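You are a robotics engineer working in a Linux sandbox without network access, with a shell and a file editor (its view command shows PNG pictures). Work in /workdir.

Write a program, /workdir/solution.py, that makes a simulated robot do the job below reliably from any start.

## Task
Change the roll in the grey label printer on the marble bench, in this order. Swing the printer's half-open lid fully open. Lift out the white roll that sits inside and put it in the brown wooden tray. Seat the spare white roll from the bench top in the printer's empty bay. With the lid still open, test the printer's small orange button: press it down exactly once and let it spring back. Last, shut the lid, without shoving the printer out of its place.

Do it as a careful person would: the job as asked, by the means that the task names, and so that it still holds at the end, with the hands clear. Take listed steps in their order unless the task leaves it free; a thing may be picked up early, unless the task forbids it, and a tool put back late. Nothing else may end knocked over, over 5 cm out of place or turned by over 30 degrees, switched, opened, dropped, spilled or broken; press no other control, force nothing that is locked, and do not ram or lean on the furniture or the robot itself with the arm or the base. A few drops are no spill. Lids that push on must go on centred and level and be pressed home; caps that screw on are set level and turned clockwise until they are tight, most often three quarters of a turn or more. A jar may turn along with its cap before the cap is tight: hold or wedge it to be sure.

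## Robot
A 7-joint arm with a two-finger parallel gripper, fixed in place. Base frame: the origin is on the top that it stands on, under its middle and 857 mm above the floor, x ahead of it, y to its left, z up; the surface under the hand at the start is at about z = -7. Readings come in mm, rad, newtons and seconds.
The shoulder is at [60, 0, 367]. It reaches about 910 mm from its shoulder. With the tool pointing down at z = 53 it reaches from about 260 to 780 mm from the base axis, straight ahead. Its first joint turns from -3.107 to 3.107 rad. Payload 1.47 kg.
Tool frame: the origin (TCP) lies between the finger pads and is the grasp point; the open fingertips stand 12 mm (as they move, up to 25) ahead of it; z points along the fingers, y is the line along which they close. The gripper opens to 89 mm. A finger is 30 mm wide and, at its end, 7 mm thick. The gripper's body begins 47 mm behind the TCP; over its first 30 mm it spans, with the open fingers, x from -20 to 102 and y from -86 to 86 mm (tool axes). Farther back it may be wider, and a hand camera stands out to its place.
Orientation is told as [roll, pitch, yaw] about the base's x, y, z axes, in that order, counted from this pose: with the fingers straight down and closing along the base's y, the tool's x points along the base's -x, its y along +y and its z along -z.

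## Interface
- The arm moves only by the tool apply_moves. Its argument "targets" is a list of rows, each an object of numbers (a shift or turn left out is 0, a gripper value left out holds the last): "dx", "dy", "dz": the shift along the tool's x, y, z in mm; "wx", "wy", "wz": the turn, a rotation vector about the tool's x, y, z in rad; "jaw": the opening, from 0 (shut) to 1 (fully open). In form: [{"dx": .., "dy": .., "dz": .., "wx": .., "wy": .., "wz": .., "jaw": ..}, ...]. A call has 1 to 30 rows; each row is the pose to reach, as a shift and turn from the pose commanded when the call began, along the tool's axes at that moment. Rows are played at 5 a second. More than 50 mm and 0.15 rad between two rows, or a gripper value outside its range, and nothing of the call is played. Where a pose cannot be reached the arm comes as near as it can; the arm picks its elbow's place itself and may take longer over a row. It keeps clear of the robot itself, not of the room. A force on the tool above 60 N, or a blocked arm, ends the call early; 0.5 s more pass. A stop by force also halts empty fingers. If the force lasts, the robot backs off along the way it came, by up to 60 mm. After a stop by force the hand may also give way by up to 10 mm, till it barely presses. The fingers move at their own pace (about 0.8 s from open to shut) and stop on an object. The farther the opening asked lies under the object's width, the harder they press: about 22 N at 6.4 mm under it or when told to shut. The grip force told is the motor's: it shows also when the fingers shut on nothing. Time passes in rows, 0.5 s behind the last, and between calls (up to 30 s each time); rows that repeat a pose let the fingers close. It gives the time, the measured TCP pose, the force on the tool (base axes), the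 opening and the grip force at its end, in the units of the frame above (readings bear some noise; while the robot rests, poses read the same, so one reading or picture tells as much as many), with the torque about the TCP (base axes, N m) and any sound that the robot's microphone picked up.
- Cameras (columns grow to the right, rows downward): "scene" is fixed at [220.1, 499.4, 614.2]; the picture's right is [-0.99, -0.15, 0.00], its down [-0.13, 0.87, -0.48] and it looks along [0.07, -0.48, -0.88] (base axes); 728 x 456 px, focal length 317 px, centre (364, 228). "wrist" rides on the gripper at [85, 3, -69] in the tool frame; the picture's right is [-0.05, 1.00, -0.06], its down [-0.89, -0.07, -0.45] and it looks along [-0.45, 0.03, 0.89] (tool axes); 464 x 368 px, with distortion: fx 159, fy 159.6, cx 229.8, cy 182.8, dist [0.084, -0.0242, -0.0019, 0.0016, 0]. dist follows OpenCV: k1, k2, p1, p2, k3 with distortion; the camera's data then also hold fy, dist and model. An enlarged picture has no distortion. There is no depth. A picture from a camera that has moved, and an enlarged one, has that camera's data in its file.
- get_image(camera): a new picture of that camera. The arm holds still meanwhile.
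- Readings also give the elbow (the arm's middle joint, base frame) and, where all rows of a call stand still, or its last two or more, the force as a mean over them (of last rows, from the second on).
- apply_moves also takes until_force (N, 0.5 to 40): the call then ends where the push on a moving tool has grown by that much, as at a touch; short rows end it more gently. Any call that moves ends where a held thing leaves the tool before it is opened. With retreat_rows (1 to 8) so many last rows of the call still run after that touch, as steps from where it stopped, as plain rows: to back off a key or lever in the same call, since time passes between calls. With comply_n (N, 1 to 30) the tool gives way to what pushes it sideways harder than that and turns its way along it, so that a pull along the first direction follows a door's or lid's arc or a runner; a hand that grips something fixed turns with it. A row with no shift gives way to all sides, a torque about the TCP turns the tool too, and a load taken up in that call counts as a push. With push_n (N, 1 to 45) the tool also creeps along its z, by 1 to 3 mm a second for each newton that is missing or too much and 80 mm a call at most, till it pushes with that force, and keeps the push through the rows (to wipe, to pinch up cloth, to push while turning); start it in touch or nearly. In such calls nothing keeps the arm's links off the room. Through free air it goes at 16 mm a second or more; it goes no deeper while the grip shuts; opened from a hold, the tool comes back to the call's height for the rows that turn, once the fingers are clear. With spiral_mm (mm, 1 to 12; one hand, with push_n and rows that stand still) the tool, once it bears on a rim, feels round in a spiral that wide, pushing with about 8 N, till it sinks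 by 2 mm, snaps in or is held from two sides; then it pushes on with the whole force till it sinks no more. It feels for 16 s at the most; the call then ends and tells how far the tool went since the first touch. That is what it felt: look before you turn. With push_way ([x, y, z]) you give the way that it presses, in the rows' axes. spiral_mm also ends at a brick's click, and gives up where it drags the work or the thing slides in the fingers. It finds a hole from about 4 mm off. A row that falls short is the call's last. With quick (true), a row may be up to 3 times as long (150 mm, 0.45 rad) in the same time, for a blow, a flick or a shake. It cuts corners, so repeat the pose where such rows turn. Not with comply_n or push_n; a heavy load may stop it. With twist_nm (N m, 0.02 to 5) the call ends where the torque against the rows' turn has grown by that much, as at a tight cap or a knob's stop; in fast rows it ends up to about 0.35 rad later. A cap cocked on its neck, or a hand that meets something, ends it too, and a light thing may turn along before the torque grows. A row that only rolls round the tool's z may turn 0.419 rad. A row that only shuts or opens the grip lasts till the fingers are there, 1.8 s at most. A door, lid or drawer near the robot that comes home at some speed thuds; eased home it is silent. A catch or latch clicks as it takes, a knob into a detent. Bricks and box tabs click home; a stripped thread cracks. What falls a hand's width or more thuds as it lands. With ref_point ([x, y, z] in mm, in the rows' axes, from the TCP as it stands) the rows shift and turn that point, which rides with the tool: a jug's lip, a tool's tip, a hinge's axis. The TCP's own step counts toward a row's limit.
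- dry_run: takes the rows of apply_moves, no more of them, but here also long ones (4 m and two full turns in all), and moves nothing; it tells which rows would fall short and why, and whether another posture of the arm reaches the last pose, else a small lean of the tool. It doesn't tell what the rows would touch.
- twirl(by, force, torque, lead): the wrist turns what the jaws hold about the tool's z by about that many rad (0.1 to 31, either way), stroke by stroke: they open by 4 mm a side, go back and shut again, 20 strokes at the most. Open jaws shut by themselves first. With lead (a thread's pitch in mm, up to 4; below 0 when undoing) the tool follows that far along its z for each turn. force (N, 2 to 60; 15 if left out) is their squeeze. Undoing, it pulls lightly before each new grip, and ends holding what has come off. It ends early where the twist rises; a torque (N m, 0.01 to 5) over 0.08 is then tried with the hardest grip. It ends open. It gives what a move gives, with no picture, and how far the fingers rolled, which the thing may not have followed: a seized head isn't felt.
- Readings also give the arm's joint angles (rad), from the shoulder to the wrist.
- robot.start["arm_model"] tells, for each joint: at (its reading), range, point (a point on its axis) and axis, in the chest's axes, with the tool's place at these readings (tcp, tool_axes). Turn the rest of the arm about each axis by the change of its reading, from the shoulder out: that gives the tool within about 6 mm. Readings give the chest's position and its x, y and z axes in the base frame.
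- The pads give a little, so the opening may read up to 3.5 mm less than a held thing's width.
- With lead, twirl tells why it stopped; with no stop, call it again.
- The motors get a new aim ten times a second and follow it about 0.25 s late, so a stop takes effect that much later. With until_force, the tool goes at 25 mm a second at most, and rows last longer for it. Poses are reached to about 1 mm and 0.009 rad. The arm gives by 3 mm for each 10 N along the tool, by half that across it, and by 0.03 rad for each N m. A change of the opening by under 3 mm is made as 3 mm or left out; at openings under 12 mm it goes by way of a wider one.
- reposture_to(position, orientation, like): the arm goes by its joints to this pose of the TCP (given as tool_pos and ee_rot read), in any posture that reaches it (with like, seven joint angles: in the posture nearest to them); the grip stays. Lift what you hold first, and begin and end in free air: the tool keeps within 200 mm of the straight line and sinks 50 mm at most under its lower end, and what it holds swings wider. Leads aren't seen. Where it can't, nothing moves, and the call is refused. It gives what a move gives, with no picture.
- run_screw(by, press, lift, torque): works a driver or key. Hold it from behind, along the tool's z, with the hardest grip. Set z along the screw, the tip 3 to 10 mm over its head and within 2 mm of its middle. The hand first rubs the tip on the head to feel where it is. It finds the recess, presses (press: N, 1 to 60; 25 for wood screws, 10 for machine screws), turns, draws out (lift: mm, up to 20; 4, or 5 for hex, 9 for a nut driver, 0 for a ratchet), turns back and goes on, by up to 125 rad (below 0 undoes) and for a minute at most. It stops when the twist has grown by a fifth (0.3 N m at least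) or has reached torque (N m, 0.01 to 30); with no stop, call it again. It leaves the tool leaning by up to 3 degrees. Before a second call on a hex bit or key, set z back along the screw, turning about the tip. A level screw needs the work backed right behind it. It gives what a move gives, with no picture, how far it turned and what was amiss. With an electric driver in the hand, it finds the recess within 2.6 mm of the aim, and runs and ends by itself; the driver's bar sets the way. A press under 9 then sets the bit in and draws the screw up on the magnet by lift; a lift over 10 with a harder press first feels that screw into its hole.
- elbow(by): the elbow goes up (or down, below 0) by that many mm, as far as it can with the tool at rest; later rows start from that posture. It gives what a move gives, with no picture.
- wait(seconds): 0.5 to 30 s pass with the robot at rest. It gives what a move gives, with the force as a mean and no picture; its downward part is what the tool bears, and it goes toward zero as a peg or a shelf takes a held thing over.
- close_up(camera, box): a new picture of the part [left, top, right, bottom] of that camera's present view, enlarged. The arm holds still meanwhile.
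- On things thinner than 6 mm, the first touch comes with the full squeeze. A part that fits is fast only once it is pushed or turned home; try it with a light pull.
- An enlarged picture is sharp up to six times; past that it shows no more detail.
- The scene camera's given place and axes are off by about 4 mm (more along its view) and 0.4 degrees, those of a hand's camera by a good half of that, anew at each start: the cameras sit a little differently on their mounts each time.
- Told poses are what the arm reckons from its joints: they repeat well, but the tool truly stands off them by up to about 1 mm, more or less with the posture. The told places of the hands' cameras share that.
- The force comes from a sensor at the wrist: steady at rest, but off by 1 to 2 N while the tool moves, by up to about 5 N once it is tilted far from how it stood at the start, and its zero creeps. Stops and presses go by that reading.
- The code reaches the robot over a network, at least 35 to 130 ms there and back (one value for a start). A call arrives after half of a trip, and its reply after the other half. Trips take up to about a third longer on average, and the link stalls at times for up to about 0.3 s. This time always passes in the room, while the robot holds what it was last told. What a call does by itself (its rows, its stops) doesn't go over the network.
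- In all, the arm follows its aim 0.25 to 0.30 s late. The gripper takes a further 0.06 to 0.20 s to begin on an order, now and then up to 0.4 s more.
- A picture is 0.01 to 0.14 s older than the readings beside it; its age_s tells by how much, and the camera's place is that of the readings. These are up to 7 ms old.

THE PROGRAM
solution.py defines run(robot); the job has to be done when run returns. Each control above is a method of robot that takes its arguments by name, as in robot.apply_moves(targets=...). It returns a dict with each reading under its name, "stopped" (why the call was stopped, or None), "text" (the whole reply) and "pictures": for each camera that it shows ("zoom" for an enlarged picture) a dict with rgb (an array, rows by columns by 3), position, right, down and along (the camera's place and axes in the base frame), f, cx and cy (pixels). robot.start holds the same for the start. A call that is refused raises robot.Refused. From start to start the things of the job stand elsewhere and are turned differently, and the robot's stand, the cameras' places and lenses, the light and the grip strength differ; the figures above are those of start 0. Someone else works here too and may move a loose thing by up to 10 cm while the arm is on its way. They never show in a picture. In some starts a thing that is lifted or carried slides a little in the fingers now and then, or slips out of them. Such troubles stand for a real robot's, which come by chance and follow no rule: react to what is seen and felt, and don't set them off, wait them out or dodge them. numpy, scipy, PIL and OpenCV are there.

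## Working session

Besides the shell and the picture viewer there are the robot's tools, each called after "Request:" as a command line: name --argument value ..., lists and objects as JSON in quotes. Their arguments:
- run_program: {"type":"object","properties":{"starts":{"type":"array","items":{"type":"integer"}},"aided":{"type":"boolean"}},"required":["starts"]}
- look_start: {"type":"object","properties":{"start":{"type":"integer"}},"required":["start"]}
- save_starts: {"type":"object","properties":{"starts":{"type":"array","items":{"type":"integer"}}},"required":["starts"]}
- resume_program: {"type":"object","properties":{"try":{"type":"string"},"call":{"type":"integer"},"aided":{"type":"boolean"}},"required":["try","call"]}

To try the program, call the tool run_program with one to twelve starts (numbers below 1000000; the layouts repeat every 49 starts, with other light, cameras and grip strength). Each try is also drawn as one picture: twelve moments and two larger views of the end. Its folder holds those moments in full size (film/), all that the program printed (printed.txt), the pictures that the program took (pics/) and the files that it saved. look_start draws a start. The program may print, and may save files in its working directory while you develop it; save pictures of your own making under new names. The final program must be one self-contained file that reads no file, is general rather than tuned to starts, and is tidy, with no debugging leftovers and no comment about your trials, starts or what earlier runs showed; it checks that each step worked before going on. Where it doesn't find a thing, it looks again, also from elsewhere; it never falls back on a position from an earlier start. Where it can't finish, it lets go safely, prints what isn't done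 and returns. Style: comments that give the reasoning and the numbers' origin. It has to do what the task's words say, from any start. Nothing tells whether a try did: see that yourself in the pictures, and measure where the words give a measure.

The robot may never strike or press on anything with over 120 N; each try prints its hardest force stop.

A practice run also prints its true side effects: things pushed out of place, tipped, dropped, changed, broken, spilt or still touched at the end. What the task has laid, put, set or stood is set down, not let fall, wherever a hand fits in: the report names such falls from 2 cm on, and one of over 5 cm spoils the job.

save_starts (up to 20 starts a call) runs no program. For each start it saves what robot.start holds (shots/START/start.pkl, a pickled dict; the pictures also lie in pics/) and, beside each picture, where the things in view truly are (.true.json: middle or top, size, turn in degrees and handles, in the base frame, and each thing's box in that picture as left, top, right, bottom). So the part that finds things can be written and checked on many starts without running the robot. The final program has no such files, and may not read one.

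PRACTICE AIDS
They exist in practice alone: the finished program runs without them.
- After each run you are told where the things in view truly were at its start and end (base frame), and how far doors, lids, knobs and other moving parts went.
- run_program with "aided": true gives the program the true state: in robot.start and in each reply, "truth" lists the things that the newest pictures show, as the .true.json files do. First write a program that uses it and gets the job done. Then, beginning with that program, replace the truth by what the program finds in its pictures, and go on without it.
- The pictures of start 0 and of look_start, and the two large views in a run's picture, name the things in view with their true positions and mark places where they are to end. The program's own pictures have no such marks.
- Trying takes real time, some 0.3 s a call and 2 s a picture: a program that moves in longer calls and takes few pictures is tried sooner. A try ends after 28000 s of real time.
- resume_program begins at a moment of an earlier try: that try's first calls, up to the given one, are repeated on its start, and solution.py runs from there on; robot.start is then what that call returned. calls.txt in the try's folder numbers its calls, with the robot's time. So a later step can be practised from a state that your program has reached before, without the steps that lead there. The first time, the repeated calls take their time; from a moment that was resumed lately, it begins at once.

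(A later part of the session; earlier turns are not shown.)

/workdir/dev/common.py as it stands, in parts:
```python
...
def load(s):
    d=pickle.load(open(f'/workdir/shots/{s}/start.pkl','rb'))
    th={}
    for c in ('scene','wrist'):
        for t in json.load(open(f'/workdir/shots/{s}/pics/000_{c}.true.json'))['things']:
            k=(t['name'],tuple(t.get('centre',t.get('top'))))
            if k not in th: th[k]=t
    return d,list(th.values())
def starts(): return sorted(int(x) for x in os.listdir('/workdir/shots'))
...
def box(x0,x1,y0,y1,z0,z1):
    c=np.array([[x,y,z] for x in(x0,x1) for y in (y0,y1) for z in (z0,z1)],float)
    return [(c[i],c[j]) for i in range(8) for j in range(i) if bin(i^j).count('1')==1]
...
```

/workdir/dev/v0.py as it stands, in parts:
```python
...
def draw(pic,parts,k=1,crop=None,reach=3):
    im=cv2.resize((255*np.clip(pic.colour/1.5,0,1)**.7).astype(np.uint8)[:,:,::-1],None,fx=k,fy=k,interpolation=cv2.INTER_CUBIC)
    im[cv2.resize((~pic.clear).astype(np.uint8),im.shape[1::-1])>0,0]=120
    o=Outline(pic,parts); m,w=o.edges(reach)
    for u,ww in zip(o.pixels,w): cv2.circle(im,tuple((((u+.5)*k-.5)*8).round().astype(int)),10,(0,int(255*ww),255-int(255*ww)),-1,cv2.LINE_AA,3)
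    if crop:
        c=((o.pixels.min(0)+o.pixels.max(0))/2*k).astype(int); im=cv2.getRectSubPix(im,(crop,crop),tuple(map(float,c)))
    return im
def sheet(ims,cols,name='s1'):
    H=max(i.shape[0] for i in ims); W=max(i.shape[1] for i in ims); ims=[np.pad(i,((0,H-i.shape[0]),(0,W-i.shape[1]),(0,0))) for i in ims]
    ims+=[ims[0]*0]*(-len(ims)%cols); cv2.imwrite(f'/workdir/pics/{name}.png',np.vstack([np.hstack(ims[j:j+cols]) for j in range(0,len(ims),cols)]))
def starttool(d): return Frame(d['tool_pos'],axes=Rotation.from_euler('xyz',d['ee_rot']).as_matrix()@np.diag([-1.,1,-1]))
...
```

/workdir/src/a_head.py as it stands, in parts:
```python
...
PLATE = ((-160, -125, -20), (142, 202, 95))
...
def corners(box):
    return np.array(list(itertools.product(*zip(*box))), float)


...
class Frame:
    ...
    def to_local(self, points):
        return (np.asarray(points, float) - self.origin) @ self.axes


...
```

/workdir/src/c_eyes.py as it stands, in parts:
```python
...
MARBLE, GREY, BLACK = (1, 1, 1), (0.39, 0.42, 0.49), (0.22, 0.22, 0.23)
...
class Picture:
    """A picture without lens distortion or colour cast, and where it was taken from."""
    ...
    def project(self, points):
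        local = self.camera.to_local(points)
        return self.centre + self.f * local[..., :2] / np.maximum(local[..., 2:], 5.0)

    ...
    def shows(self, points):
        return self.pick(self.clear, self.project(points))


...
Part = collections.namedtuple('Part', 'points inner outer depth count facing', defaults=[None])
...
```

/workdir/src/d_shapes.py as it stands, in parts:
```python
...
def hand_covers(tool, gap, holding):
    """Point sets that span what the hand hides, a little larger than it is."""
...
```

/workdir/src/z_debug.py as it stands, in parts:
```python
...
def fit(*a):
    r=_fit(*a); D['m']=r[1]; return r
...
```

```bash
cd /workdir && cat src/c_eyes.py src/d_shapes.py
```

```text
# ---------------------------------------------------------------- pictures

# Colours as red, green and blue over those of the marble, which takes out the cast.
MARBLE, GREY, BLACK = (1, 1, 1), (0.39, 0.42, 0.49), (0.22, 0.22, 0.23)
WOOD, ORANGE, SCREEN = (0.46, 0.30, 0.27), (0.95, 0.56, 0.27), (0.76, 0.86, 0.84)
PAPER, CARD = (1.20, 1.23, 1.30), (1.02, 0.81, 0.62)
TINT_AXES = np.array([[1 / 3, 1 / 3, 1 / 3], [2, 0, -2], [2, -4, 2]]).T


def tint(colour):
    """Lightness and two hue values. Shadows change the first alone, so it counts less."""
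    return np.log(colour) @ TINT_AXES


def hull_order(pixels):
    """The numbers of the pixels that span their outline, once round and back to the first."""
    order = cv2.convexHull(pixels.astype(np.float32), returnPoints=False).ravel()
    return np.append(order, order[0])


class Picture:
    """A picture without lens distortion or colour cast, and where it was taken from."""

    def __init__(self, shot, offset=0.0, covers=(), marble=None):
        rgb = np.asarray(shot['rgb'], np.float32) + 8  # keeps the grain of black in bounds
        self.size = np.array(rgb.shape[1::-1])
        self.f, self.centre = shot['f'], np.array([shot['cx'], shot['cy']])
        self.camera = Frame(np.array(shot['position']) + offset,
                            axes=np.c_[shot['right'], shot['down'], shot['along']])
        self.covers = list(covers)
        lens, ideal = (np.array([[self.f, 0, shot['cx']], [0, fy, shot['cy']], [0, 0, 1]])
                       for fy in (shot.get('fy', self.f), self.f))
        self.raw_pixels = cv2.initUndistortRectifyMap(lens, np.array(shot.get('dist', [0.0] * 5)), None,
                                                      ideal, rgb.shape[1::-1], cv2.CV_32FC2)[0]
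        rgb = cv2.remap(rgb, self.raw_pixels, None, cv2.INTER_LINEAR, borderMode=cv2.BORDER_REPLICATE)
        if marble is None:  # most of what is bright in this room is marble or pale tile
            light = rgb.sum(2)
            marble = np.median(rgb[light >= np.median(light)], 0)
        self.marble = marble
        self.colour = cv2.GaussianBlur(rgb / marble, (0, 0), 0.6)
        self.tint = tint(self.colour).astype(np.float32)

    def project(self, points):
        local = self.camera.to_local(points)
        return self.centre + self.f * local[..., :2] / np.maximum(local[..., 2:], 5.0)

    def scale(self, points):
        """Pixels to a mm."""
        return self.f / np.maximum(self.camera.to_local(points)[..., 2], 5.0)

    def clear(self):
        """The pixels that the hand doesn't hide, less a border."""
        mask = np.pad(np.ones(self.size[::-1] - 4, np.uint8), 2)
        for pixels in map(self.project, self.covers):
            cv2.fillConvexPoly(mask, pixels[hull_order(pixels)].round().astype(np.int32), 0)
        return mask > 0

    def pick(self, layer, pixels):
        index = np.clip(pixels + 0.5, 0, self.size - 1).astype(int)
        return layer[index[..., 1], index[..., 0]]

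    def shows(self, points):
        return self.pick(self.clear, self.project(points))


# A convex piece of a thing: the points that span it, its colour and that round it,
# how many mm from its edge these hold, how many samples its edge gets and, for a
# mark on a face, the way that it faces.
Part = collections.namedtuple('Part', 'points inner outer depth count facing', defaults=[None])


class Outline:
    """Samples along the visible edges of a thing's parts, which come back to front."""

    def __init__(self, picture, parts):
        self.picture = picture
        points = np.vstack([part.points for part in parts])
        pixels, hulls, first = picture.project(points), [], 0
        for part in parts:
            order = first + hull_order(pixels[first:first + len(part.points)])
            first += len(part.points)
            if part.facing is None or part.facing @ unit(picture.camera.origin - part.points[0]) > 0.15:
                sides = np.diff(pixels[order], axis=0)
                lengths = np.hypot(*sides.T) + 1e-9
                hulls.append((part, order, sides[:, ::-1] * (1, -1) / lengths[:, None], lengths))
        found = []
        for i, (part, order, normals, lengths) in enumerate(hulls):
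            rows = np.arange(part.count)
            along = np.interp((rows + 0.5) / max(part.count, 1) * lengths.sum(),
                              np.r_[0, lengths.cumsum()], np.arange(len(order)))
            side = along.astype(int)
            blend = np.zeros((part.count, len(points)))
            blend[rows, order[side]], blend[rows, order[side + 1]] = 1 - along % 1, along % 1
            beside = picture.project(blend @ points) + 0.3 * normals[side]
            seen = np.ones(part.count, bool)
            for j, (other, rim, outward, _) in enumerate(hulls):
                if j > i or (j < i and other.inner == part.inner):
                    seen &= (beside @ outward.T > (pixels[rim[1:]] * outward).sum(1)).any(1)
            looks = np.tile(np.r_[tint(part.inner), tint(part.outer), part.depth], (seen.sum(), 1))
            found.append((blend[seen], normals[side][seen], looks))
        self.blend, self.normals, looks = (np.vstack(column) for column in zip(*found))
        self.inner, self.outer, self.depth = looks[:, :3], looks[:, 3:6], looks[:, 6]
        self.step = (self.inner - self.outer) / np.sum((self.inner - self.outer) ** 2, 1)[:, None]
        self.points = self.blend @ points
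        self.pixels, self.scale = picture.project(self.points), picture.scale(self.points)

    def match(self, shifts=np.zeros((1, 3)), sharpness=1.0):
        """For each shift of the thing: how well the colours on both sides fit, 0 to 1."""
        picture = self.picture
        pixels = picture.project(self.points + shifts[:, None])
        across = self.normals * np.maximum(self.depth * self.scale / sharpness, 1.3)[:, None]
        inner, outer = (picture.pick(picture.tint, pixels + side * across) for side in (-1, 1))
        contrast = np.clip(((inner - outer) * self.step).sum(-1) / 0.6, 0, 1)
        slack = 0.25 + 0.25 * np.hypot(*self.inner.T[1:])
        wrong = (((inner - self.inner) * (0.4, 1, 1)) ** 2).sum(-1) / slack ** 2
        seen = picture.pick(picture.clear, pixels)  # hidden samples count only a little against
        return (seen * contrast / (1 + wrong ** 2 / 4)).sum(1) / np.where(seen, 1, 0.25).sum(1)

    def edges(self, reach):
        """For each sample: how many mm outward the nearest good edge lies, and its weight."""
        ticks = np.linspace(-1, 1, 41)
        span = np.maximum(reach * self.scale, 3.0)
        spots = self.pixels[:, None] + (span[:, None] * ticks)[..., None] * self.normals[:, None]
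        colour = cv2.remap(self.picture.colour, spots.astype(np.float32), None, cv2.INTER_LINEAR,
                           borderMode=cv2.BORDER_REPLICATE)
        # Taken as linear round the mean: the logarithm would pull edges to the dark side.
        profile = (tint(np.exp(colour / colour.mean(1, keepdims=True))) * self.step[:, None]).sum(-1)
        blur = max(1.0, 16 / np.median(span))
        drop = -ndimage.gaussian_filter1d(profile, blur, order=1, mode='nearest') * blur * 4
        rows, best = np.arange(len(drop)), 1 + (drop * np.exp(-ticks ** 2))[:, 1:-1].argmax(1)
        before, peak, after = (drop[rows, best + k] for k in (-1, 0, 1))
        best = best + np.clip((after - before) / (4 * peak - 2 * before - 2 * after + 1e-9), -1, 1)
        weight = np.clip((peak - 0.15) / 0.45, 0, 1) * self.picture.pick(self.picture.clear, self.pixels)
        return (best / 20 - 1) * span / self.scale, weight

    def moved(self, parts):
        """How many mm outward each sample goes if the thing has these parts instead."""
        pixels = self.picture.project(self.blend @ np.vstack([part.points for part in parts]))
        return ((pixels - self.pixels) * self.normals).sum(1) / self.scale


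def fit(shape, values, spread, pictures, reach):
    """Move a shape's outline onto the edges within reach (mm); gives values and match.

    shape(values) lists the parts. spread tells how far each value may be off.
    """
    guess, spread = np.array(values, float), np.array(spread, float)
    free = np.diag(spread)[spread > 0]
    change = np.zeros(len(free))
    for width in np.geomspace(reach, 2.0, 7):
        values, slopes, misses = guess + change @ free, [np.eye(len(free))], [-change]
        for picture in pictures:
            outline = Outline(picture, shape(values))
            miss, weight = outline.edges(width)
            slope = np.array([outline.moved(shape(values + 0.01 * way)) for way in free]).T / 0.01
            weight /= np.hypot(0.5, 1 / outline.scale) * np.hypot(1, 3 * miss / width)
            slopes.append(slope * weight[:, None])
            misses.append(miss * weight)
        change = change + np.linalg.lstsq(np.vstack(slopes), np.concatenate(misses), rcond=None)[0]
    values = guess + change @ free
    return values, np.mean([Outline(p, shape(values)).match(sharpness=3) for p in pictures])


def sweep(shape, guesses, radius, step, picture):
    """Slide guesses over the bench, radius mm each way; gives likely values, best first."""
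    found = []
    ticks = np.arange(-7, 8) * step
    shifts = np.array([(x, y, 0) for x in ticks for y in ticks])
    tiles = np.arange(-round(radius / step / 15), round(radius / step / 15) + 1) * 15 * step
    for guess, x, y in itertools.product(guesses, tiles, tiles):
        values = np.r_[guess[0] + x, guess[1] + y, guess[2:]]
        near = shifts[np.hypot(*(shifts[:, :2] + (x, y)).T) <= radius]
        near = near[picture.shows(values[:3] + near)]
        if len(near):
            # Over one tile the outline hardly changes, so it is only shifted.
            match = Outline(picture, shape(values)).match(near)
            values[:3] += near[match.argmax()]
            found.append((match.max(), values))
    return [values for _, values in sorted(found, key=lambda pair: -pair[0])]

# ---------------------------------------------------------------- the things' shapes

RING = ring(20)


@functools.lru_cache
def rounded(box, radius):
    """Points that span a box with rounded edges."""
    cap = unit(corners(((0, 0, 0), (1, 1, 1)))[1:]) * radius - radius
    signs = corners(((-1, -1, -1), (1, 1, 1)))
    return (corners(box)[:, None] + signs[:, None] * cap).reshape(-1, 3)


def printer_shape(values):
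    """values: the printer's origin, its yaw and the lid's angle."""
    printer = Frame(values[:3], values[3])
    lid = lid_frame(printer, values[4])
    parts = [Part(frame.to_base(rounded(box, radius)), GREY, MARBLE, depth, count)
             for frame, box, radius, depth, count in (
                 (printer, BODY, 5, 12, 48), (printer, FOOT, 5, 12, 40), (lid, LID, 3, 6, 30), (lid, TAB, 2, 3, 8))]
    rim, front = BUTTON + BUTTON_RADIUS * RING[:, [0, 2, 1]], printer.axes[:, 1]
    return parts + [Part(printer.to_base(corners(DISPLAY)), SCREEN, GREY, 3, 16, front),
                    Part(printer.to_base(np.r_[rim, rim - (0, 6, 0)]), ORANGE, GREY, 5, 16, front)]


def tray_shape(values):
    """values: the place under the tray's middle, its yaw, and half its length and width."""
    half = np.array([values[4], values[5], 0])
    signs = corners(((-1, -1, 0), (1, 1, 0)))[::2]
    points = np.r_[signs * (half - 6), signs * half + UP * TRAY_RIM]
    return [Part(Frame(values[:3], values[3]).to_base(points), WOOD, MARBLE, 18, 64)]


def standing_roll_shape(values):
    """values: the roll's middle."""
    top = values[:3] + UP * ROLL_HEIGHT / 2
    return [Part(top + ROLL_RADIUS * RING, PAPER, MARBLE, 6, 16),
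            Part(top + CORE_RADIUS * RING, CARD, PAPER, 7, 24)]


def fingers_shape(tool, gap):
    """The open fingertips; the values are their seeming shift in the tool's frame."""
    pad = np.r_[corners(((-14.2, 0, -24), (14.2, 2.5, 11.3))), corners(((-15, 2.5, -24), (15, 7, 12)))]
    back = corners(((-13, 3, -50), (17, 14, -2)))

    def shape(values):
        return [Part(tool.to_base((points + (0, gap / 2, 0)) * (1, side, 1) + values), BLACK, MARBLE, 3, count)
                for side in (-1, 1) for points, count in ((pad, 60), (back, 0))]
    return shape


def hand_covers(tool, gap, holding):
    """Point sets that span what the hand hides, a little larger than it is."""
    tip = finger_length(gap) + 3
    finger = np.r_[corners(((-18, -3, -10), (18, 12, 0))), corners(((-20, -3, -60), (20, 36, -40)))]
    covers = [(finger + (0, gap / 2, tip)) * (1, side, 1) for side in (-1, 1)]
    covers = [tool.to_base(c) for c in covers + [corners(((-22, -88, -75), (22, 88, -45)))]]
    if holding:
        covers.append(tool.origin + (ROLL_RADIUS + 8) * RING)
    return covers
```

```bash
cd /workdir && cat src/e_look.py src/f_job.py src/z_debug.py
```

```text
# ---------------------------------------------------------------- finding things

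# How a thing is looked for: its shape, the step of the search (about its edges'
# depth), how far a fit may move each value, and the least match that counts.
Kind = collections.namedtuple('Kind', 'shape step spread least')
PRINTER = Kind(printer_shape, 12, (20, 20, 3, 0.2, 0.2), 0.45)
TRAY = Kind(tray_shape, 15, (20, 20, 0, 0.2, 8, 6), 0.5)
STANDING_ROLL = Kind(standing_roll_shape, 6, (8, 8, 1), 0.55)


class Eyes:
    """Takes pictures and finds things in them."""

    def __init__(self, robot, arm):
        self.robot, self.arm = robot, arm
        self.mount_error = np.zeros(3)

    def _picture(self, camera, shot, marble=None):
        arm = self.arm
        offset = arm.tool.axes @ self.mount_error if camera == 'wrist' else 0.0
        return Picture(shot, offset, hand_covers(arm.tool, arm.gap, arm.holding), marble)

    def wide(self, camera):
        self.arm.rest()
        return self._picture(camera, self.robot.get_image(camera=camera)['pictures'][camera])

    def close_up(self, camera, wide, parts):
        """An enlarged picture of where the wide one shows these parts."""
        points = np.vstack([part.points for part in parts])
        pixels = wide.pick(wide.raw_pixels, wide.project(points))
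        margin = max(25 * wide.scale(points.mean(0)), 25)
        box = np.r_[np.maximum(pixels.min(0) - margin, 0), np.minimum(pixels.max(0) + margin, wide.size)]
        reply = self.robot.close_up(camera=camera, box=box.astype(int).tolist())
        return self._picture(camera, reply['pictures']['zoom'], wide.marble)

    def calibrate(self):
        """The wrist camera sits some mm off its told place; the fingertips show how."""
        wide = self.wide('wrist')
        shift, match = fit(fingers_shape(self.arm.tool, self.arm.gap), (0, 0, 0), (4, 4, 4), [wide], 7)
        if match > 0.4:
            self.mount_error -= shift

    def find(self, kind, camera, guesses, radius, plausible=lambda values: True):
        """Look for a thing within radius of the guesses; gives its values or None."""
        wide = self.wide(camera)
        likely = list(filter(plausible, sweep(kind.shape, guesses, radius, kind.step, wide)))[:16]
        fits = [fit(kind.shape, values, kind.spread, [wide], 1.6 * kind.step) for values in likely]
        checked = []
        for values, match in sorted(fits, key=lambda pair: -pair[1]):
            if match < kind.least - 0.12 or len(checked) == 3:
                break
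            if all(np.linalg.norm(values[:2] - other[:2]) > 40 for other in checked):
                checked.append(values)
                close = self.close_up(camera, wide, kind.shape(values))
                values, match = fit(kind.shape, values, kind.spread, [close], kind.step)
                if match >= kind.least and plausible(values):
                    return values
        return None

# ---------------------------------------------------------------- the job

# Rolls are gripped with the hand leaning by 33 degrees: less, and the camera meets
# the open lid; much more, and the gripper's body meets the bay's front wall.
GRIP_TILT = 33 * DEG
# The knuckles reach the bay's rim with the TCP 6 mm over the roll's top.
GRIP_HEIGHT = ROLL_HEIGHT / 2 + 8
BAY_GAP, BENCH_GAP = 70.0, 84.0
TRAVEL_HEIGHT = 190.0   # a carried roll then clears the printer by 3 cm
HOVER = 45.0            # the last look is taken this far over a grip
DRIFT = 130.0           # how far from its last place a thing is looked for first
OPEN_ANGLES = np.arange(30, 106, 15) * DEG


def grip_pose(middle, heading):
    return hand_pose(middle + UP * GRIP_HEIGHT - 5 * level(heading), heading, GRIP_TILT)


class Job:
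    """The steps. Each starts by looking how things stand, so it can be tried again."""

    def __init__(self, robot):
        self.arm = Arm(robot)
        self.eyes = Eyes(robot, self.arm)
        self.room = self.printer = self.lid = self.tray = self.old = self.spare = None

    # ---- places

    def at(self, place, tilt, tool_point=(0, 0, 0)):
        """The pose that faces the printer with a point of the tool at a place in its frame."""
        return hand_pose(self.printer.to_base(place), self.printer.yaw - np.pi / 2, tilt, tool_point)

    def on_lid(self, angle, place, tilt, tool_point):
        """The same for a place on the lid, with the lid at this angle."""
        return self.at(HINGE + turn('x', angle) @ place, tilt, tool_point)

    def front(self):
        """All ways start here, where the wrist camera sees the printer's top and front."""
        return self.at((-10, 225, TRAVEL_HEIGHT), 48 * DEG)

    def over(self, pose):
        return np.r_[pose[:2], max(pose[2], self.printer.origin[2] + TRAVEL_HEIGHT), pose[3:]]

    def solids(self):
        return ([(Frame(), box) for box in (PLATE, POLE, COLUMN)]
                + [(self.room, box) for box in (WALL, SHELF, BENCH)]
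                + [(self.printer, box) for box in (BODY, FOOT)]
                + [(lid_frame(self.printer, self.lid), box) for box in (LID, TAB)])

    def in_bay(self, middle):
        return box_distance(middle, self.printer, BAY) == 0

    def in_tray(self, middle):
        return self.tray is not None and bool(
            (np.abs(Frame(self.tray[:3], self.tray[3]).to_local(middle)[:2]) < self.tray[4:] - TRAY_WALL).all())

    # ---- ways

    def go_front(self):
        """Draw back from wherever the hand is, and go to the front pose."""
        arm = self.arm
        if np.linalg.norm((arm.pose - self.front())[:3]) > 25:
            # A leaning hand may be under the lid; a steep one may be in the bay.
            back = shifted(arm.pose, -40 * arm.tool.axes[:, 2] * (arm.pose[4] > 40 * DEG))
            arm.move(back, self.over(back), step=20)
        arm.move(self.front(), gap=None if arm.holding else FULL_GAP)
        arm.take_posture(self.front())

    def go_over(self, choices):
        """Go from the front to over the best of the (penalty, grip pose) pairs; gives that pose."""
        self.go_front()
        arm, best = self.arm, (np.inf, None, False)
        for flipped in (False, True):
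            joints = arm.chain.posture(arm.pose, True) if flipped else arm.joints
            for penalty, pose in sorted(choices, key=lambda pair: pair[0]):
                cost = penalty + 1.5 * flipped
                if cost < best[0]:
                    cost += arm.chain.strain(joints, [arm.pose, self.over(pose), pose], self.solids(), BENCH_GAP)
                    best = min(best, (cost, pose, flipped), key=lambda entry: entry[0])
        _, pose, flipped = best
        if pose is None:
            raise Trouble('the hand cannot get there')
        arm.take_posture(arm.pose, flipped)
        arm.move(self.over(pose), shifted(pose, UP * HOVER))
        return pose

    # ---- looking

    def keep_printer(self, values):
        self.printer, self.lid = Frame(values[:3], values[3]), values[4]

    def find_printer(self):
        arm = self.arm
        guesses = [(0, 0, BENCH_HEIGHT, yaw, 45 * DEG) for yaw in np.arange(0, 360, 15) * DEG]
        for camera in ('scene', 'wrist'):
            # With its back to the wall, the printer has the robot on its front side.
            values = self.eyes.find(PRINTER, camera, guesses, 850, lambda v: v[:3] @ level(v[3] + np.pi / 2) < -150)
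            if values is not None:
                break
        else:
            arm.move(np.r_[turn('z', 0.4) @ arm.pose[:3], arm.pose[3:] + (0.4, 0)])
            raise Trouble('the printer is not in sight')
        self.keep_printer(values)
        self.room = self.printer
        # Swing out from the shelf before the hand spins round; joint 7 eases off its end.
        gate = self.printer.to_base((60, 230, 350))
        swing = wrap(arm.chain.azimuth(gate) - arm.chain.azimuth(arm.pose)) + 0.5 * np.sign(arm.joints[6])
        arm.move(np.r_[gate, arm.pose[3] + swing, 0], gap=FULL_GAP)
        arm.take_posture(self.front())
        self.eyes.calibrate()
        self.check_printer()
        self.room = self.printer

    def check_printer(self, angles=OPEN_ANGLES):
        """Measure the printer's place and its lid's angle from the front."""
        self.go_front()
        guesses = [(*self.printer.origin, self.printer.yaw + off, angle)
                   for off in (0, -0.3, 0.3) for angle in angles]
        for camera in ('wrist', 'scene'):
            values = self.eyes.find(PRINTER, camera, guesses, DRIFT)
            if values is not None:
                self.keep_printer(values)
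                if camera == 'wrist':
                    return
        raise Trouble('the printer is not where it was')

    def find_tray(self):
        guesses = [(0, 0, self.printer.origin[2], yaw, *TRAY_HALF) for yaw in np.arange(0, 180, 15) * DEG]
        for camera in ('scene', 'wrist'):
            self.tray = self.eyes.find(TRAY, camera, guesses, 1000)
            if self.tray is not None:
                return
        raise Trouble('the tray is not in sight')

    def roll_in_bay(self):
        """Look into the bay from right over it; gives the middle of the roll there or None."""
        seated = self.printer.to_base(SEAT + UP * ROLL_HEIGHT / 2)
        hover = shifted(grip_pose(seated, self.printer.yaw - np.pi / 2), UP * HOVER)
        self.arm.move(self.over(hover), gap=BAY_GAP)
        self.arm.move(hover, step=20)
        return self.eyes.find(STANDING_ROLL, 'wrist', [seated], 35)

    # ---- handling rolls

    def grip(self, middle, heading):
        arm, pose = self.arm, grip_pose(middle, heading)
        arm.move(shifted(pose, UP * 28), step=15)
        if arm.feel(pose, force=4) and arm.pose[2] > pose[2] + 5:
            raise Trouble('the fingers met something on their way down to the roll')
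        arm.set_gap(0)
        if not arm.holding:
            arm.set_gap(BAY_GAP)
            raise Trouble('the fingers missed the roll')

    def set_down(self, pose, gap):
        """Lower the roll until it stands, and let go."""
        arm = self.arm
        arm.move(shifted(pose, UP * 25), step=12)
        if not arm.feel(shifted(pose, -UP * 10), force=3):
            raise Trouble('the roll found no floor')
        arm.set_gap(gap)
        arm.move(shifted(pose, UP * HOVER), step=12)

    # ---- the steps

    def open_lid(self):
        """Lift the lid from below with the shut fingertips and swing it to its stop."""
        arm, tilt = self.arm, 56 * DEG  # flat enough for the camera to stay clear of the lid
        below = self.lid - 10 * DEG
        arm.move(self.on_lid(below, (0, 190, 0), tilt, UPPER_TIP), gap=0)
        arm.move(self.on_lid(below, (0, 102, 0), tilt, UPPER_TIP), step=15)
        arm.move(*[self.on_lid(angle, (0, 102, 0), tilt, UPPER_TIP)
                   for angle in np.linspace(below, LID_STOP - 2.5 * DEG, 14)], step=10)
        way, before = lid_frame(self.printer, LID_STOP).axes[:, 2], arm.rest()
        for _ in range(4):
            if (before - arm.nudge(1.4 * way)) @ way > 1.2:
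                break
        self.check_printer()
        if self.lid < LID_STOP - 3 * DEG:
            raise Trouble('the lid is not fully open')

    def remove_roll(self):
        arm = self.arm
        self.old = self.roll_in_bay()
        if self.old is None:
            raise Trouble('no roll in the bay')
        self.grip(self.old, arm.pose[3])
        self.go_front()
        self.find_tray()
        for _ in range(3):
            tray, azimuth = Frame(self.tray[:3], self.tray[3]), arm.chain.azimuth(self.tray)
            leeway = self.tray[4:] - TRAY_WALL - ROLL_RADIUS - 15
            choices = []
            for pull in (0, 35, 90):
                spot = np.r_[np.clip(-pull * level(azimuth - tray.yaw)[:2], -leeway, leeway), TRAY_FLOOR + ROLL_HEIGHT / 2]
                choices += [(pull / 200, grip_pose(tray.to_base(spot), azimuth - off * DEG)) for off in (40, 20, 60, 0, 80)]
            pose = self.go_over(choices)
            seen = self.eyes.find(TRAY, 'wrist', [self.tray + (0, 0, 0, off, 0, 0) for off in (0, -0.3, 0.3)], DRIFT)
            if seen is None:
                raise Trouble('the tray is not where it was')
            moved, self.tray = np.linalg.norm((seen - self.tray)[:2]), seen
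            if moved < 25:
                pose = shifted(pose, seen[:3] - tray.origin)
                break
        self.set_down(pose, BENCH_GAP)
        self.old = self.eyes.find(STANDING_ROLL, 'wrist', [pose[:3] - UP * GRIP_HEIGHT], 35)
        if self.old is None or not self.in_tray(self.old):
            raise Trouble('the old roll does not stand in the tray')

    def seat_spare(self):
        arm = self.arm
        self.go_front()
        def loose(v):
            x, y, _ = self.printer.to_local(v[:3])
            return not self.in_tray(v[:3]) and (abs(x) > 85 or y > 131)
        for camera in ('scene', 'wrist'):
            self.spare = self.eyes.find(STANDING_ROLL, camera, [(0, 0, self.printer.origin[2] + ROLL_HEIGHT / 2)], 850, loose)
            if self.spare is not None:
                break
        else:
            raise Trouble('the spare roll is not in sight')
        for _ in range(3):
            azimuth = arm.chain.azimuth(self.spare)
            pose = self.go_over([(abs(off - 60) / 300, grip_pose(self.spare, azimuth - off * DEG)) for off in range(-20, 141, 20)])
            seen = self.eyes.find(STANDING_ROLL, 'wrist', [self.spare], DRIFT, loose)
            if seen is None:
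                raise Trouble('the spare roll is not where it was')
            moved, self.spare = np.linalg.norm(seen - self.spare), seen
            if moved < 25:
                break
        arm.set_gap(BENCH_GAP)
        self.grip(self.spare, pose[3])
        self.check_printer()
        seated = self.printer.to_base(SEAT + UP * ROLL_HEIGHT / 2)
        pose = grip_pose(seated, self.printer.yaw - np.pi / 2)
        arm.move(self.over(pose))
        self.set_down(pose, BAY_GAP)
        if self.eyes.find(STANDING_ROLL, 'wrist', [seated], 35) is None:
            raise Trouble('the spare roll does not sit in the bay')

    def press_button(self):
        arm = self.arm
        self.check_printer()
        way = unit(np.array([0, -1, -0.6]))
        def tip(depth):
            return self.at(BUTTON + UP + way * depth, 45 * DEG, UPPER_TIP)
        arm.move(tip(-60), gap=0)
        arm.move(tip(-6), step=10)
        before, clicks = arm.rest(), arm.clicks
        for _ in range(10):
            arm.nudge(self.printer.axes @ way * 1.3)
            if arm.clicks > clicks:
                break
        arm.move(tip(-30), step=10)
        if arm.clicks == clicks:
            raise Trouble('the button did not click')

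    def shut_lid(self):
        arm = self.arm
        self.check_printer()
        if self.lid > 72 * DEG:
            path = [((-35, 235), 54), ((-76, 199), 54), ((-34, 214), 54), ((-8, 210), 44), ((22, 205), 36), ((50, 196), 33)]
            poses = [self.at((0, *place), tilt * DEG, LOWER_TIP) for place, tilt in path]
            arm.move(self.at((0, 100, 260), 54 * DEG, LOWER_TIP), poses[0], gap=0)
            if arm.feel(*poses[1:], force=5, step=5):
                raise Trouble('the lid jammed')
            arm.move(shifted(arm.pose, UP * 35), step=15)
            self.check_printer()
            if self.lid > 72 * DEG:
                raise Trouble('the lid did not come forward')
        def tip(angle, radius=100):
            return self.on_lid(angle, (0, radius, 12), GRIP_TILT, LOWER_TIP)
        above = self.lid + 8 * DEG
        arm.move(self.at((0, 150, 270), GRIP_TILT, LOWER_TIP), tip(above, 150), gap=0)
        arm.move(tip(above), step=15)
        if arm.feel(*map(tip, np.linspace(above, 6 * DEG, 10)), force=5, step=5):
            raise Trouble('something holds the lid up')
        before, clicks = arm.rest(), arm.clicks
        for _ in range(16):
            push = (arm.nudge(-1.6 * UP) - before)[2]
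            if push > (8 if arm.clicks > clicks else 40):
                break
        self.check_printer([0.0])
        if arm.clicks == clicks:
            raise Trouble('the lid did not latch')


def run(robot):
    job = Job(robot)
    try:
        for step in (job.find_printer, job.open_lid, job.remove_roll, job.seat_spare, job.press_button, job.shut_lid):
            step()
    except (Trouble, robot.Refused) as trouble:
        print('TROUBLE', step.__name__, trouble)
        job.eyes.wide('wrist'); job.eyes.wide('scene'); robot.wait(seconds=3); job.eyes.wide('scene')
        job.go_front(); job.eyes.wide('wrist'); job.eyes.wide('scene')


# ---- debug only
np.set_printoptions(precision=1, suppress=True, linewidth=200)
import json, time
KNOWN=('time_s','tool_pos','ee_rot','contact_force','wrist_torque','finger_gap','finger_force','joint angles','elbow','chest position','chest axes','mean force',"joints allow a turn about the tool's z of")
D={'truth':[],'t':0}
def LOG(*a): print('%5.1f'%D['t'],*a,file=open('log.txt','a'))
def _tp():
    l=[t for t in D['truth'] if t['name']=='label printer lid']
    return (Frame(np.array(l[0]['pivot'])-HINGE,np.arctan2(l[0]['axis'][1],l[0]['axis'][0])),l[0]['now']) if l else (None,None)
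_read=Arm._read
def read(self,rep):
    _read(self,rep); D['t']=rep['time_s']
    extra=[l[:110] for l in rep['text'].split('\n') if l.split(':')[0] not in KNOWN and 'as much as was asked' not in l]
    if extra and rep['time_s']>0: LOG('   >>',extra)
    if 'truth' in rep:
        D['truth']=rep['truth']
        now=[(t['name'][-4:],t.get('centre',t.get('top')),t.get('tilt')) for t in rep['truth'] if t['name']=='label roll' or (t['name']=='amenity tray' and 'top' in t)]
        now=[(n,'held',(self.tool.to_local(c)/2).round()*2) if n=='roll' and self.holding and np.linalg.norm(self.tool.to_local(c))<70 else (n,(np.array(c)/4).round()*4,t) for n,c,t in now]
        if str(now)!=D.get('now'): LOG('   tr',' '.join('%s %s %s;'%x for x in now),'gap',self.gap)
        D['now']=str(now)
Arm._read=read
_nudge=Arm.nudge
def nudge(self,shift):
    f=_nudge(self,shift); P,l=_tp(); LOG('   nudge',P.axes.T@f if P else f,P.to_local(self.tool.origin) if P else '',l,[t['now'] for t in D['truth'] if t['name']=='print button']); return f
Arm.nudge=nudge
_feel=Arm.feel
def feel(self,*p,**k):
    r=_feel(self,*p,**k); LOG('   feel',r,self.tool.origin-p[-1][:3],self.force,_tp()[1]); return r
Arm.feel=feel
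_tpo=Arm.take_posture
def tpo(self,pose,flipped=False):
    q=self.joints; _tpo(self,pose,flipped)
    if abs(q-self.joints).max()>.2: LOG('   posture',flipped,q,self.joints,self.chain.posture(pose,flipped))
Arm.take_posture=tpo
_pic=Eyes._picture
def pic(self,camera,shot,marble=None):
    a=self.arm; print(json.dumps(dict(cam=camera,tool=a.tool.origin.tolist(),axes=a.tool.axes.tolist(),gap=a.gap,holding=bool(a.holding),off=self.mount_error.tolist(),truth=D['truth'],tag=D.get('tag'))),file=open('meta.jsonl','a'))
    return _pic(self,camera,shot,marble)
Eyes._picture=pic
_fit=fit
def fit(*a):
    r=_fit(*a); D['m']=r[1]; return r
_find=Eyes.find
def find(self,kind,camera,*a,**k):
    D['tag']=kind.shape.__name__; t=time.time(); v=_find(self,kind,camera,*a,**k); t=time.time()-t; err=''
    if D['truth']: self.arm.rest()
    if v is not None and D['truth']:
        if kind is PRINTER:
            P,l=_tp(); err=np.r_[P.to_local(v[:3]),wrap(v[3]-P.yaw)/DEG,v[4]/DEG-l,l] if P else ''
        elif kind is TRAY: err=[(v[:3]-x['top'])[:2] for x in D['truth'] if x['name']=='amenity tray' and 'top' in x]
        else: err=min([v[:3]-x['centre'] for x in D['truth'] if x['name']=='label roll'] or [np.ones(3)*999],key=np.linalg.norm)
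    LOG('find',D['tag'][:-6],camera,v,'m %.2f'%D.get('m',0),'err',err,'%.0fs'%t); return v
Eyes.find=find
for _n in ('open_lid','remove_roll','seat_spare','press_button','shut_lid'):
    def _w(f=getattr(Job,_n),n=_n):
        def g(self): LOG('STEP',n,self.eyes.mount_error if n=='open_lid' else ''); return f(self)
        g.__name__=n; return g
    setattr(Job,_n,_w())
```

```bash
cd /workdir; ls dev runs shots | head -120; cat dev/v0.py dev/common.py dev/q1.py
```

```text
dev:
b_arm_old.py
c1.py
common.py
e1.py
e2.py
e3.py
f1.py
k2.py
kin.py
lib0.py
ov.py
ov2.py
ov3.py
ov4.py
p1.py
p2.py
p3.py
p4.py
p5.py
p6.py
p7.py
p8.py
q1.py
sheet.py
survey.py
survey2.py
v0.py
v1.py
v2.py
v3.py
v4.py
v5.py

runs:
002_start1
004_start0
005_start0
006_start0
007_start1
008_start10
008_start19
008_start2
008_start27
008_start3
008_start30
008_start34
008_start5
009_start19
009_start32

shots:
0
1
10
11
12
13
14
15
16
17
18
19
2
20
21
22
23
24
25
26
27
28
29
3
30
31
32
33
34
35
36
37
38
4
5
6
7
8
9
import sys,time; sys.path.insert(0,'/workdir/dev')
import os; os.environ['OMP_NUM_THREADS']='1'; os.environ['OPENBLAS_NUM_THREADS']='1'
from common import *
cv2.setNumThreads(1)
for f in ('a_head','b_arm','c_eyes','d_shapes'): exec(compile(open(f'/workdir/src/{f}.py').read(),f,'exec'))
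def draw(pic,parts,k=1,crop=None,reach=3):
    im=cv2.resize((255*np.clip(pic.colour/1.5,0,1)**.7).astype(np.uint8)[:,:,::-1],None,fx=k,fy=k,interpolation=cv2.INTER_CUBIC)
    im[cv2.resize((~pic.clear).astype(np.uint8),im.shape[1::-1])>0,0]=120
    o=Outline(pic,parts); m,w=o.edges(reach)
    for u,ww in zip(o.pixels,w): cv2.circle(im,tuple((((u+.5)*k-.5)*8).round().astype(int)),10,(0,int(255*ww),255-int(255*ww)),-1,cv2.LINE_AA,3)
    if crop:
        c=((o.pixels.min(0)+o.pixels.max(0))/2*k).astype(int); im=cv2.getRectSubPix(im,(crop,crop),tuple(map(float,c)))
    return im
def sheet(ims,cols,name='s1'):
    H=max(i.shape[0] for i in ims); W=max(i.shape[1] for i in ims); ims=[np.pad(i,((0,H-i.shape[0]),(0,W-i.shape[1]),(0,0))) for i in ims]
    ims+=[ims[0]*0]*(-len(ims)%cols); cv2.imwrite(f'/workdir/pics/{name}.png',np.vstack([np.hstack(ims[j:j+cols]) for j in range(0,len(ims),cols)]))
def starttool(d): return Frame(d['tool_pos'],axes=Rotation.from_euler('xyz',d['ee_rot']).as_matrix()@np.diag([-1.,1,-1]))
def pmap(f,xs):
    import multiprocessing as mp
    with mp.Pool(os.cpu_count()) as p: return p.map(f,xs,1)
def runpics(run):
    d=f'/workdir/runs/{run}'; M=[json.loads(l) for l in open(d+'/meta.jsonl')]; out=[]; marble=None
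    for f,m in zip(sorted(glob.glob(d+'/pics/*.png'))[2:],M):
        T=Frame(m['tool'],axes=np.array(m['axes'])); m['T']=T; m['name']=f.split('/')[-1][:-4]
        p=Picture(loadpic(f),T.axes@np.array(m['off']) if m['cam']=='wrist' else 0,hand_covers(T,m['gap'],m['holding']),marble if 'zoom' in f else None); marble=p.marble
        out.append((p,m))
    return out
import pickle, json, numpy as np, glob, os, cv2
np.set_printoptions(precision=2, suppress=True, linewidth=200)
def load(s):
    d=pickle.load(open(f'/workdir/shots/{s}/start.pkl','rb'))
    th={}
    for c in ('scene','wrist'):
        for t in json.load(open(f'/workdir/shots/{s}/pics/000_{c}.true.json'))['things']:
            k=(t['name'],tuple(t.get('centre',t.get('top'))))
            if k not in th: th[k]=t
    return d,list(th.values())
def starts(): return sorted(int(x) for x in os.listdir('/workdir/shots'))
def loadpic(f):
    f=f[:-4] if f.endswith('.png') else f
    j=json.load(open(f+'.json')); j={k:(np.array(v,float) if isinstance(v,list) else v) for k,v in j.items()}
    j['rgb']=cv2.imread(f+'.png')[:,:,::-1].copy(); return j
def trueP(th):
    lid=[t for t in th if t['name']=='label printer lid'][0]
    rolls=sorted([t for t in th if t['name']=='label roll'],key=lambda t:-t['centre'][2])
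    y1=np.arctan2(lid['axis'][1],lid['axis'][0]); y2=np.radians(rolls[0]['yaw']+180); y2=(y2+np.pi)%(2*np.pi)-np.pi
    return np.array(lid['pivot'])-[0,0,102],(y1+y2)/2,lid['now']
def box(x0,x1,y0,y1,z0,z1):
    c=np.array([[x,y,z] for x in(x0,x1) for y in (y0,y1) for z in (z0,z1)],float)
    return [(c[i],c[j]) for i in range(8) for j in range(i) if bin(i^j).count('1')==1]
def loadrun(run):
    """pictures of a run with their meta"""
    d=f'/workdir/runs/{run}'; M=[json.loads(l) for l in open(d+'/meta.jsonl')]
    fs=sorted(glob.glob(d+'/pics/*.png'))[2:]; out=[]; i=-1
    for f in fs:
        if 'zoom' not in f: i+=1
        out.append((f,M[i]))
    return out
from v0 import *
for f in ('e_look','f_job'): exec(compile(open(f'/workdir/src/{f}.py').read(),f,'exec'))
class R: pass
def mk(s):
    d,th=load(s); o,yaw,lid=trueP(th); r=R(); r.start=d; j=Job(r); j.keep_printer(np.r_[o,yaw,LID_STOP]); j.room=j.printer
    sp=[np.array(t['centre']) for t in th if t['name']=='label roll' and t['centre'][2]<35][0]
    t=[t for t in th if t['name']=='amenity tray' and 'top' in t][0]
    return j,sp,np.r_[np.array(t['top'])-6*UP,t['yaw']*DEG,np.array(t['size'][:2])/2+12]
def least(ch,joints,poses,solids,gap):
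    hand, L = hand_balls(gap), np.full(4, np.inf); who=[0,0]
    for frame in map(hand_frame, rows_through(poses, 35.0)):
        joints, freedom = ch.follow(joints, frame); room=[]
        for k,balls in enumerate((ch.links(joints), np.c_[frame.to_base(hand[:, :3]), hand[:, 3]])):
            M=np.array([box_distance(balls[:, :3], *solid) - balls[:, 3] for solid in solids]); room.append(M.min())
            if M.min()<L[2+k]: who[k]=tuple(map(int,np.unravel_index(M.argmin(),M.shape)))
        L = np.minimum(L, [freedom, np.minimum(joints - ch.low, ch.high - joints).min(), *room])
    return L,who,joints
if __name__=='__main__':
  for s in starts():
    j,sp,tr=mk(s); ch=j.arm.chain; F=j.front(); az=ch.azimuth(sp)
    C=[(round(ch.strain(ch.posture(F,fl),[F,j.over(g),g],j.solids(),84)+1.5*fl+abs(o-60)/300,2),fl,o) for fl in (0,1) for o in range(-20,141,20) for g in [grip_pose(sp,az-o*DEG)]]
    b=min(C); a=ch.azimuth(tr)
    T=min((round(ch.strain(ch.posture(F,0),[F,j.over(g),g],j.solids(),84)+p/200,2),p,o) for p in (0,28) for o in (0,20,40,60) for g in [grip_pose(tr[:3]+31*UP-p*level(a),a-o*DEG)])
    if b[0]>.7 or T[0]>.5: print(s,*b,'tray',*T)
    if not np.isfinite(b[0]):
        for o in (80,100,120): g=grip_pose(sp,az-o*DEG); print('   ',o,*least(ch,ch.posture(F,1),[F,j.over(g),g],j.solids(),84))
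    for ease in (0,.25,.5):
        gate=j.printer.to_base((60,230,350)); p=j.arm.pose; sw=wrap(ch.azimuth(gate)-ch.azimuth(p))+ease*np.sign(j.arm.joints[6])
        L,who,q=least(ch,j.arm.joints,[p,np.r_[gate,p[3]+sw,0]],j.solids(),89)
        if L[1]<.3 or L[0]<.2: print('      gate',s,ease,L,q)
```

View /workdir/start0/pics/000_scene.png

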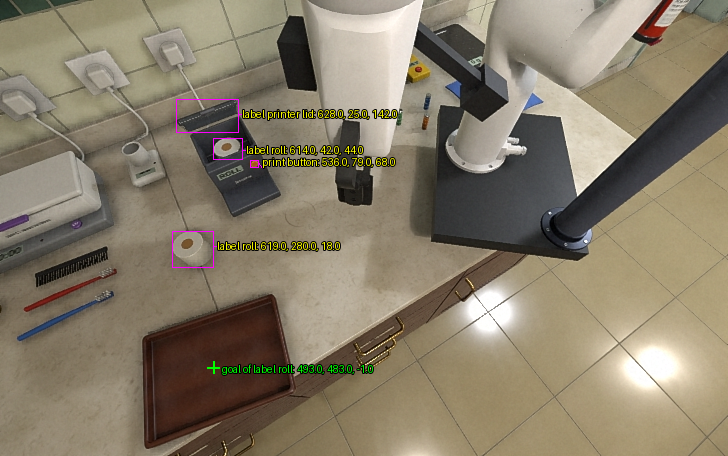

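```bash
cd /workdir/dev && cat > r1.py <<'E'
from v0 import *
ims=[]
for s in (10,19,16,27):
    d,th=load(s)
    for c in ('scene','wrist'):
        p=Picture(d['pictures'][c]); k=1
        im=(255*np.clip(p.colour/1.5,0,1)**.6).astype(np.uint8)[:,:,::-1].copy()
        for a,b in box(-160,142,-125,202,-7,95):
            pts=np.linspace(a,b,30); ok=p.camera.to_local(pts)[:,2]>20
            for u in p.project(pts[ok]): cv2.circle(im,tuple(u.round().astype(int)),1,(0,0,255),-1)
        ims.append(im)
sheet(ims,2)
E
python3 r1.py
```

```text
(no output)
```

View /workdir/pics/s1.png

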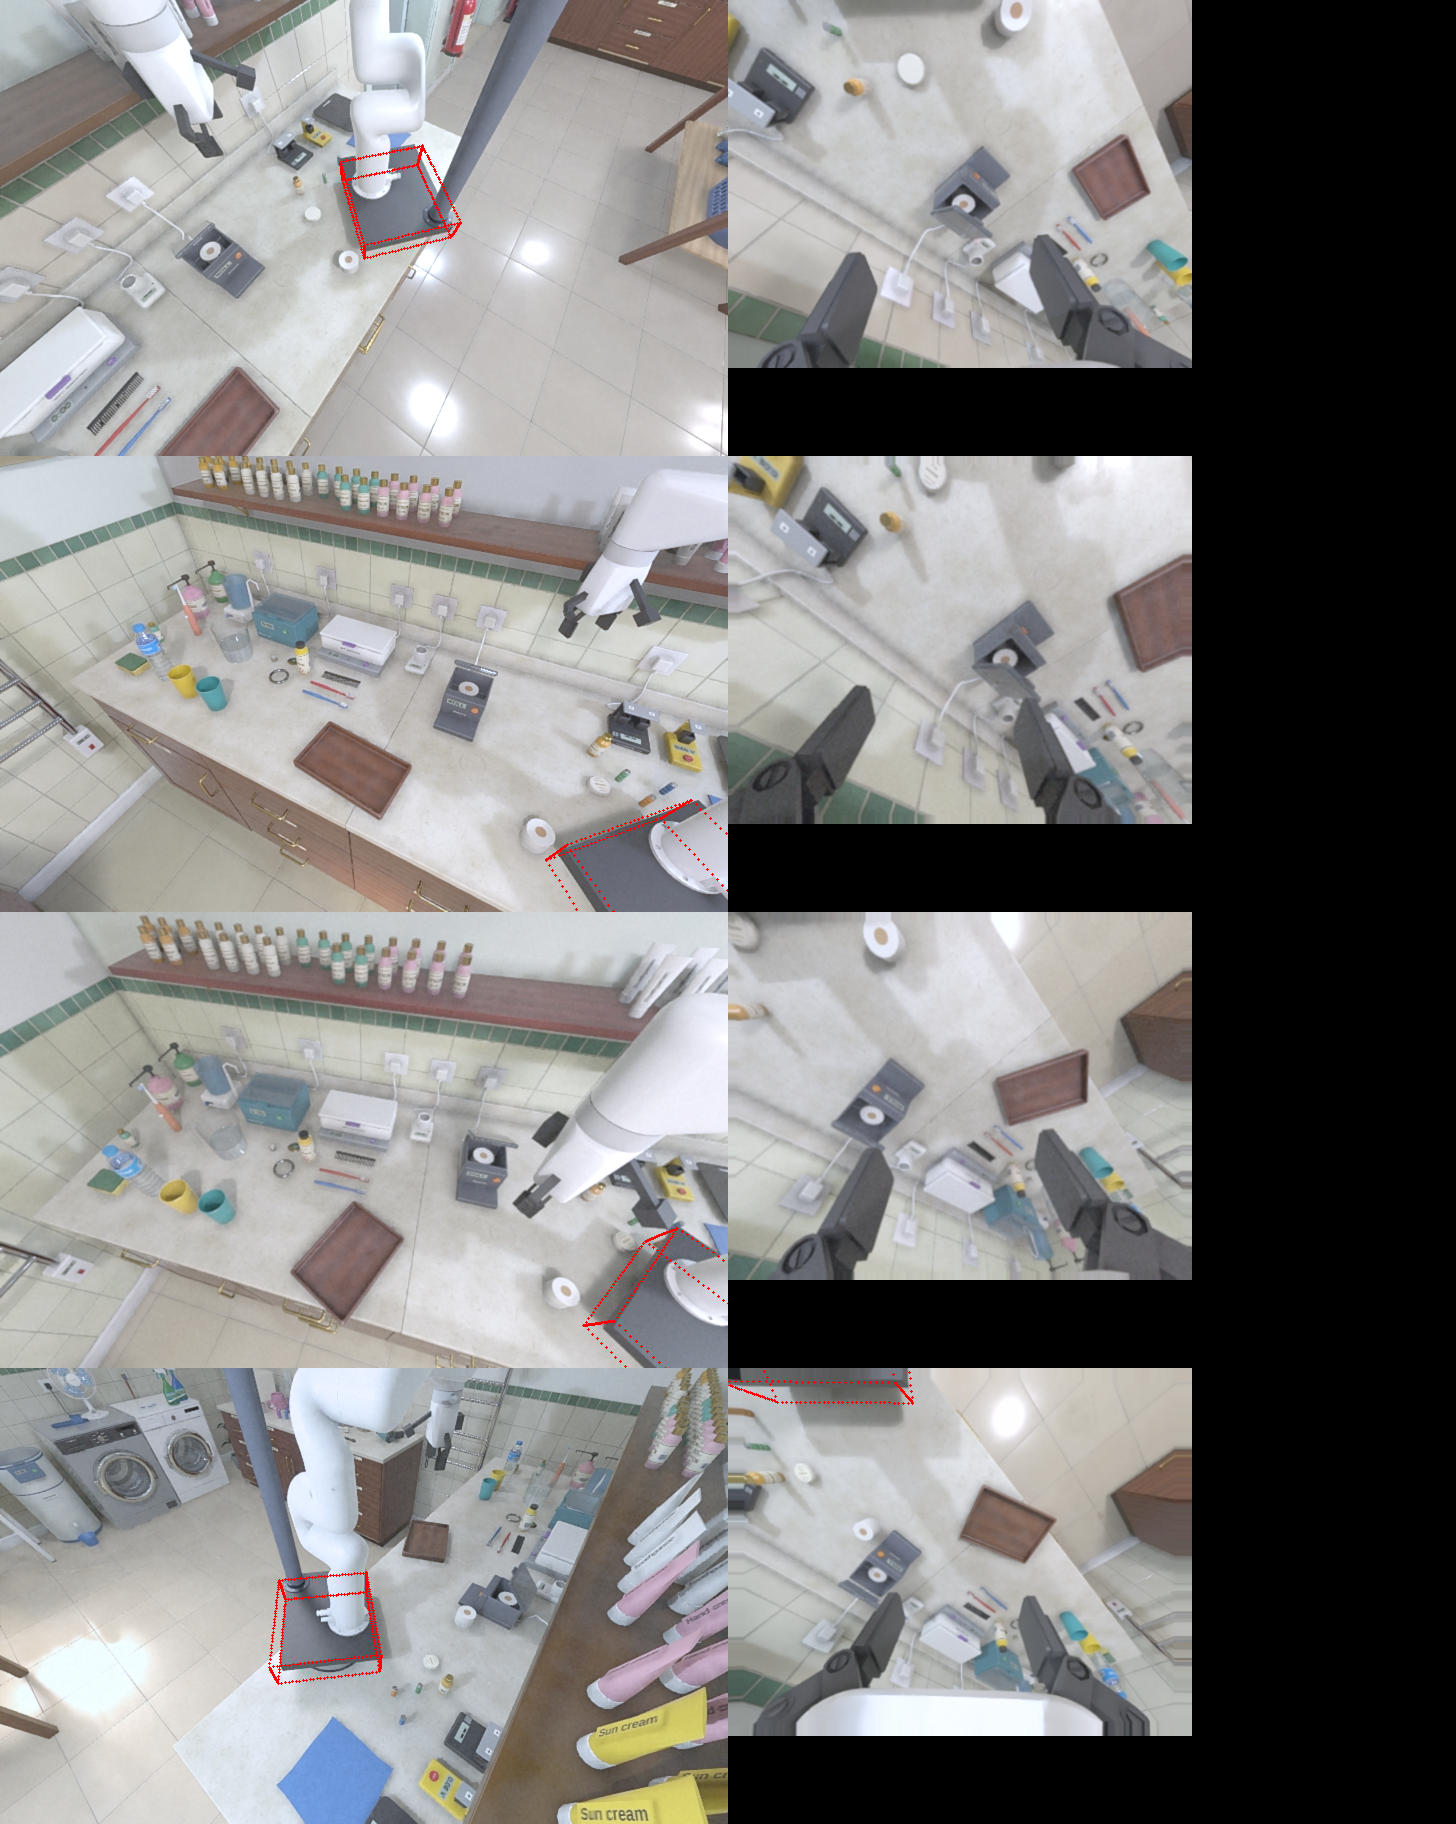

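```bash
cd /workdir/dev && cat > r2.py <<'E'
from v0 import *
P=[]
for s in starts():
    d,th=load(s)
    for c in ('scene','wrist'):
        p=Picture(d['pictures'][c],0,hand_covers(starttool(d),89,False))
        if p.shows(np.array([[140,190,90],[140,-110,90],[-150,190,90],[-150,-110,90]])).any() and (p.camera.to_local(corners(PLATE))[:,2]>40).all(): P.append((s,c,p))
print(len(P))
def shape(v): return [Part(corners((v[:3],v[3:])),(0.25,.26,.29),MARBLE,6,80)]
v=np.array([-160,-125,80,150,195,98.])
for r in (25,12,6):
    v,m=fit(shape,v,[20]*6,[p for _,_,p in P],r); print(v,m)
ims=[draw(p,shape(v),2,460) for s,c,p in P if s in (0,10,19,16,27,5,3,8) ][:9]
sheet(ims,3)
E
python3 r2.py
```

```text
53
[-150.91 -126.67   70.16  140.04  216.89  102.53] 0.15693825378071924
[-145.4  -126.43   69.51  139.62  217.07  102.94] 0.16183429009030095
[-141.82 -126.67   69.8   139.78  217.28  102.62] 0.17185535229650611
```

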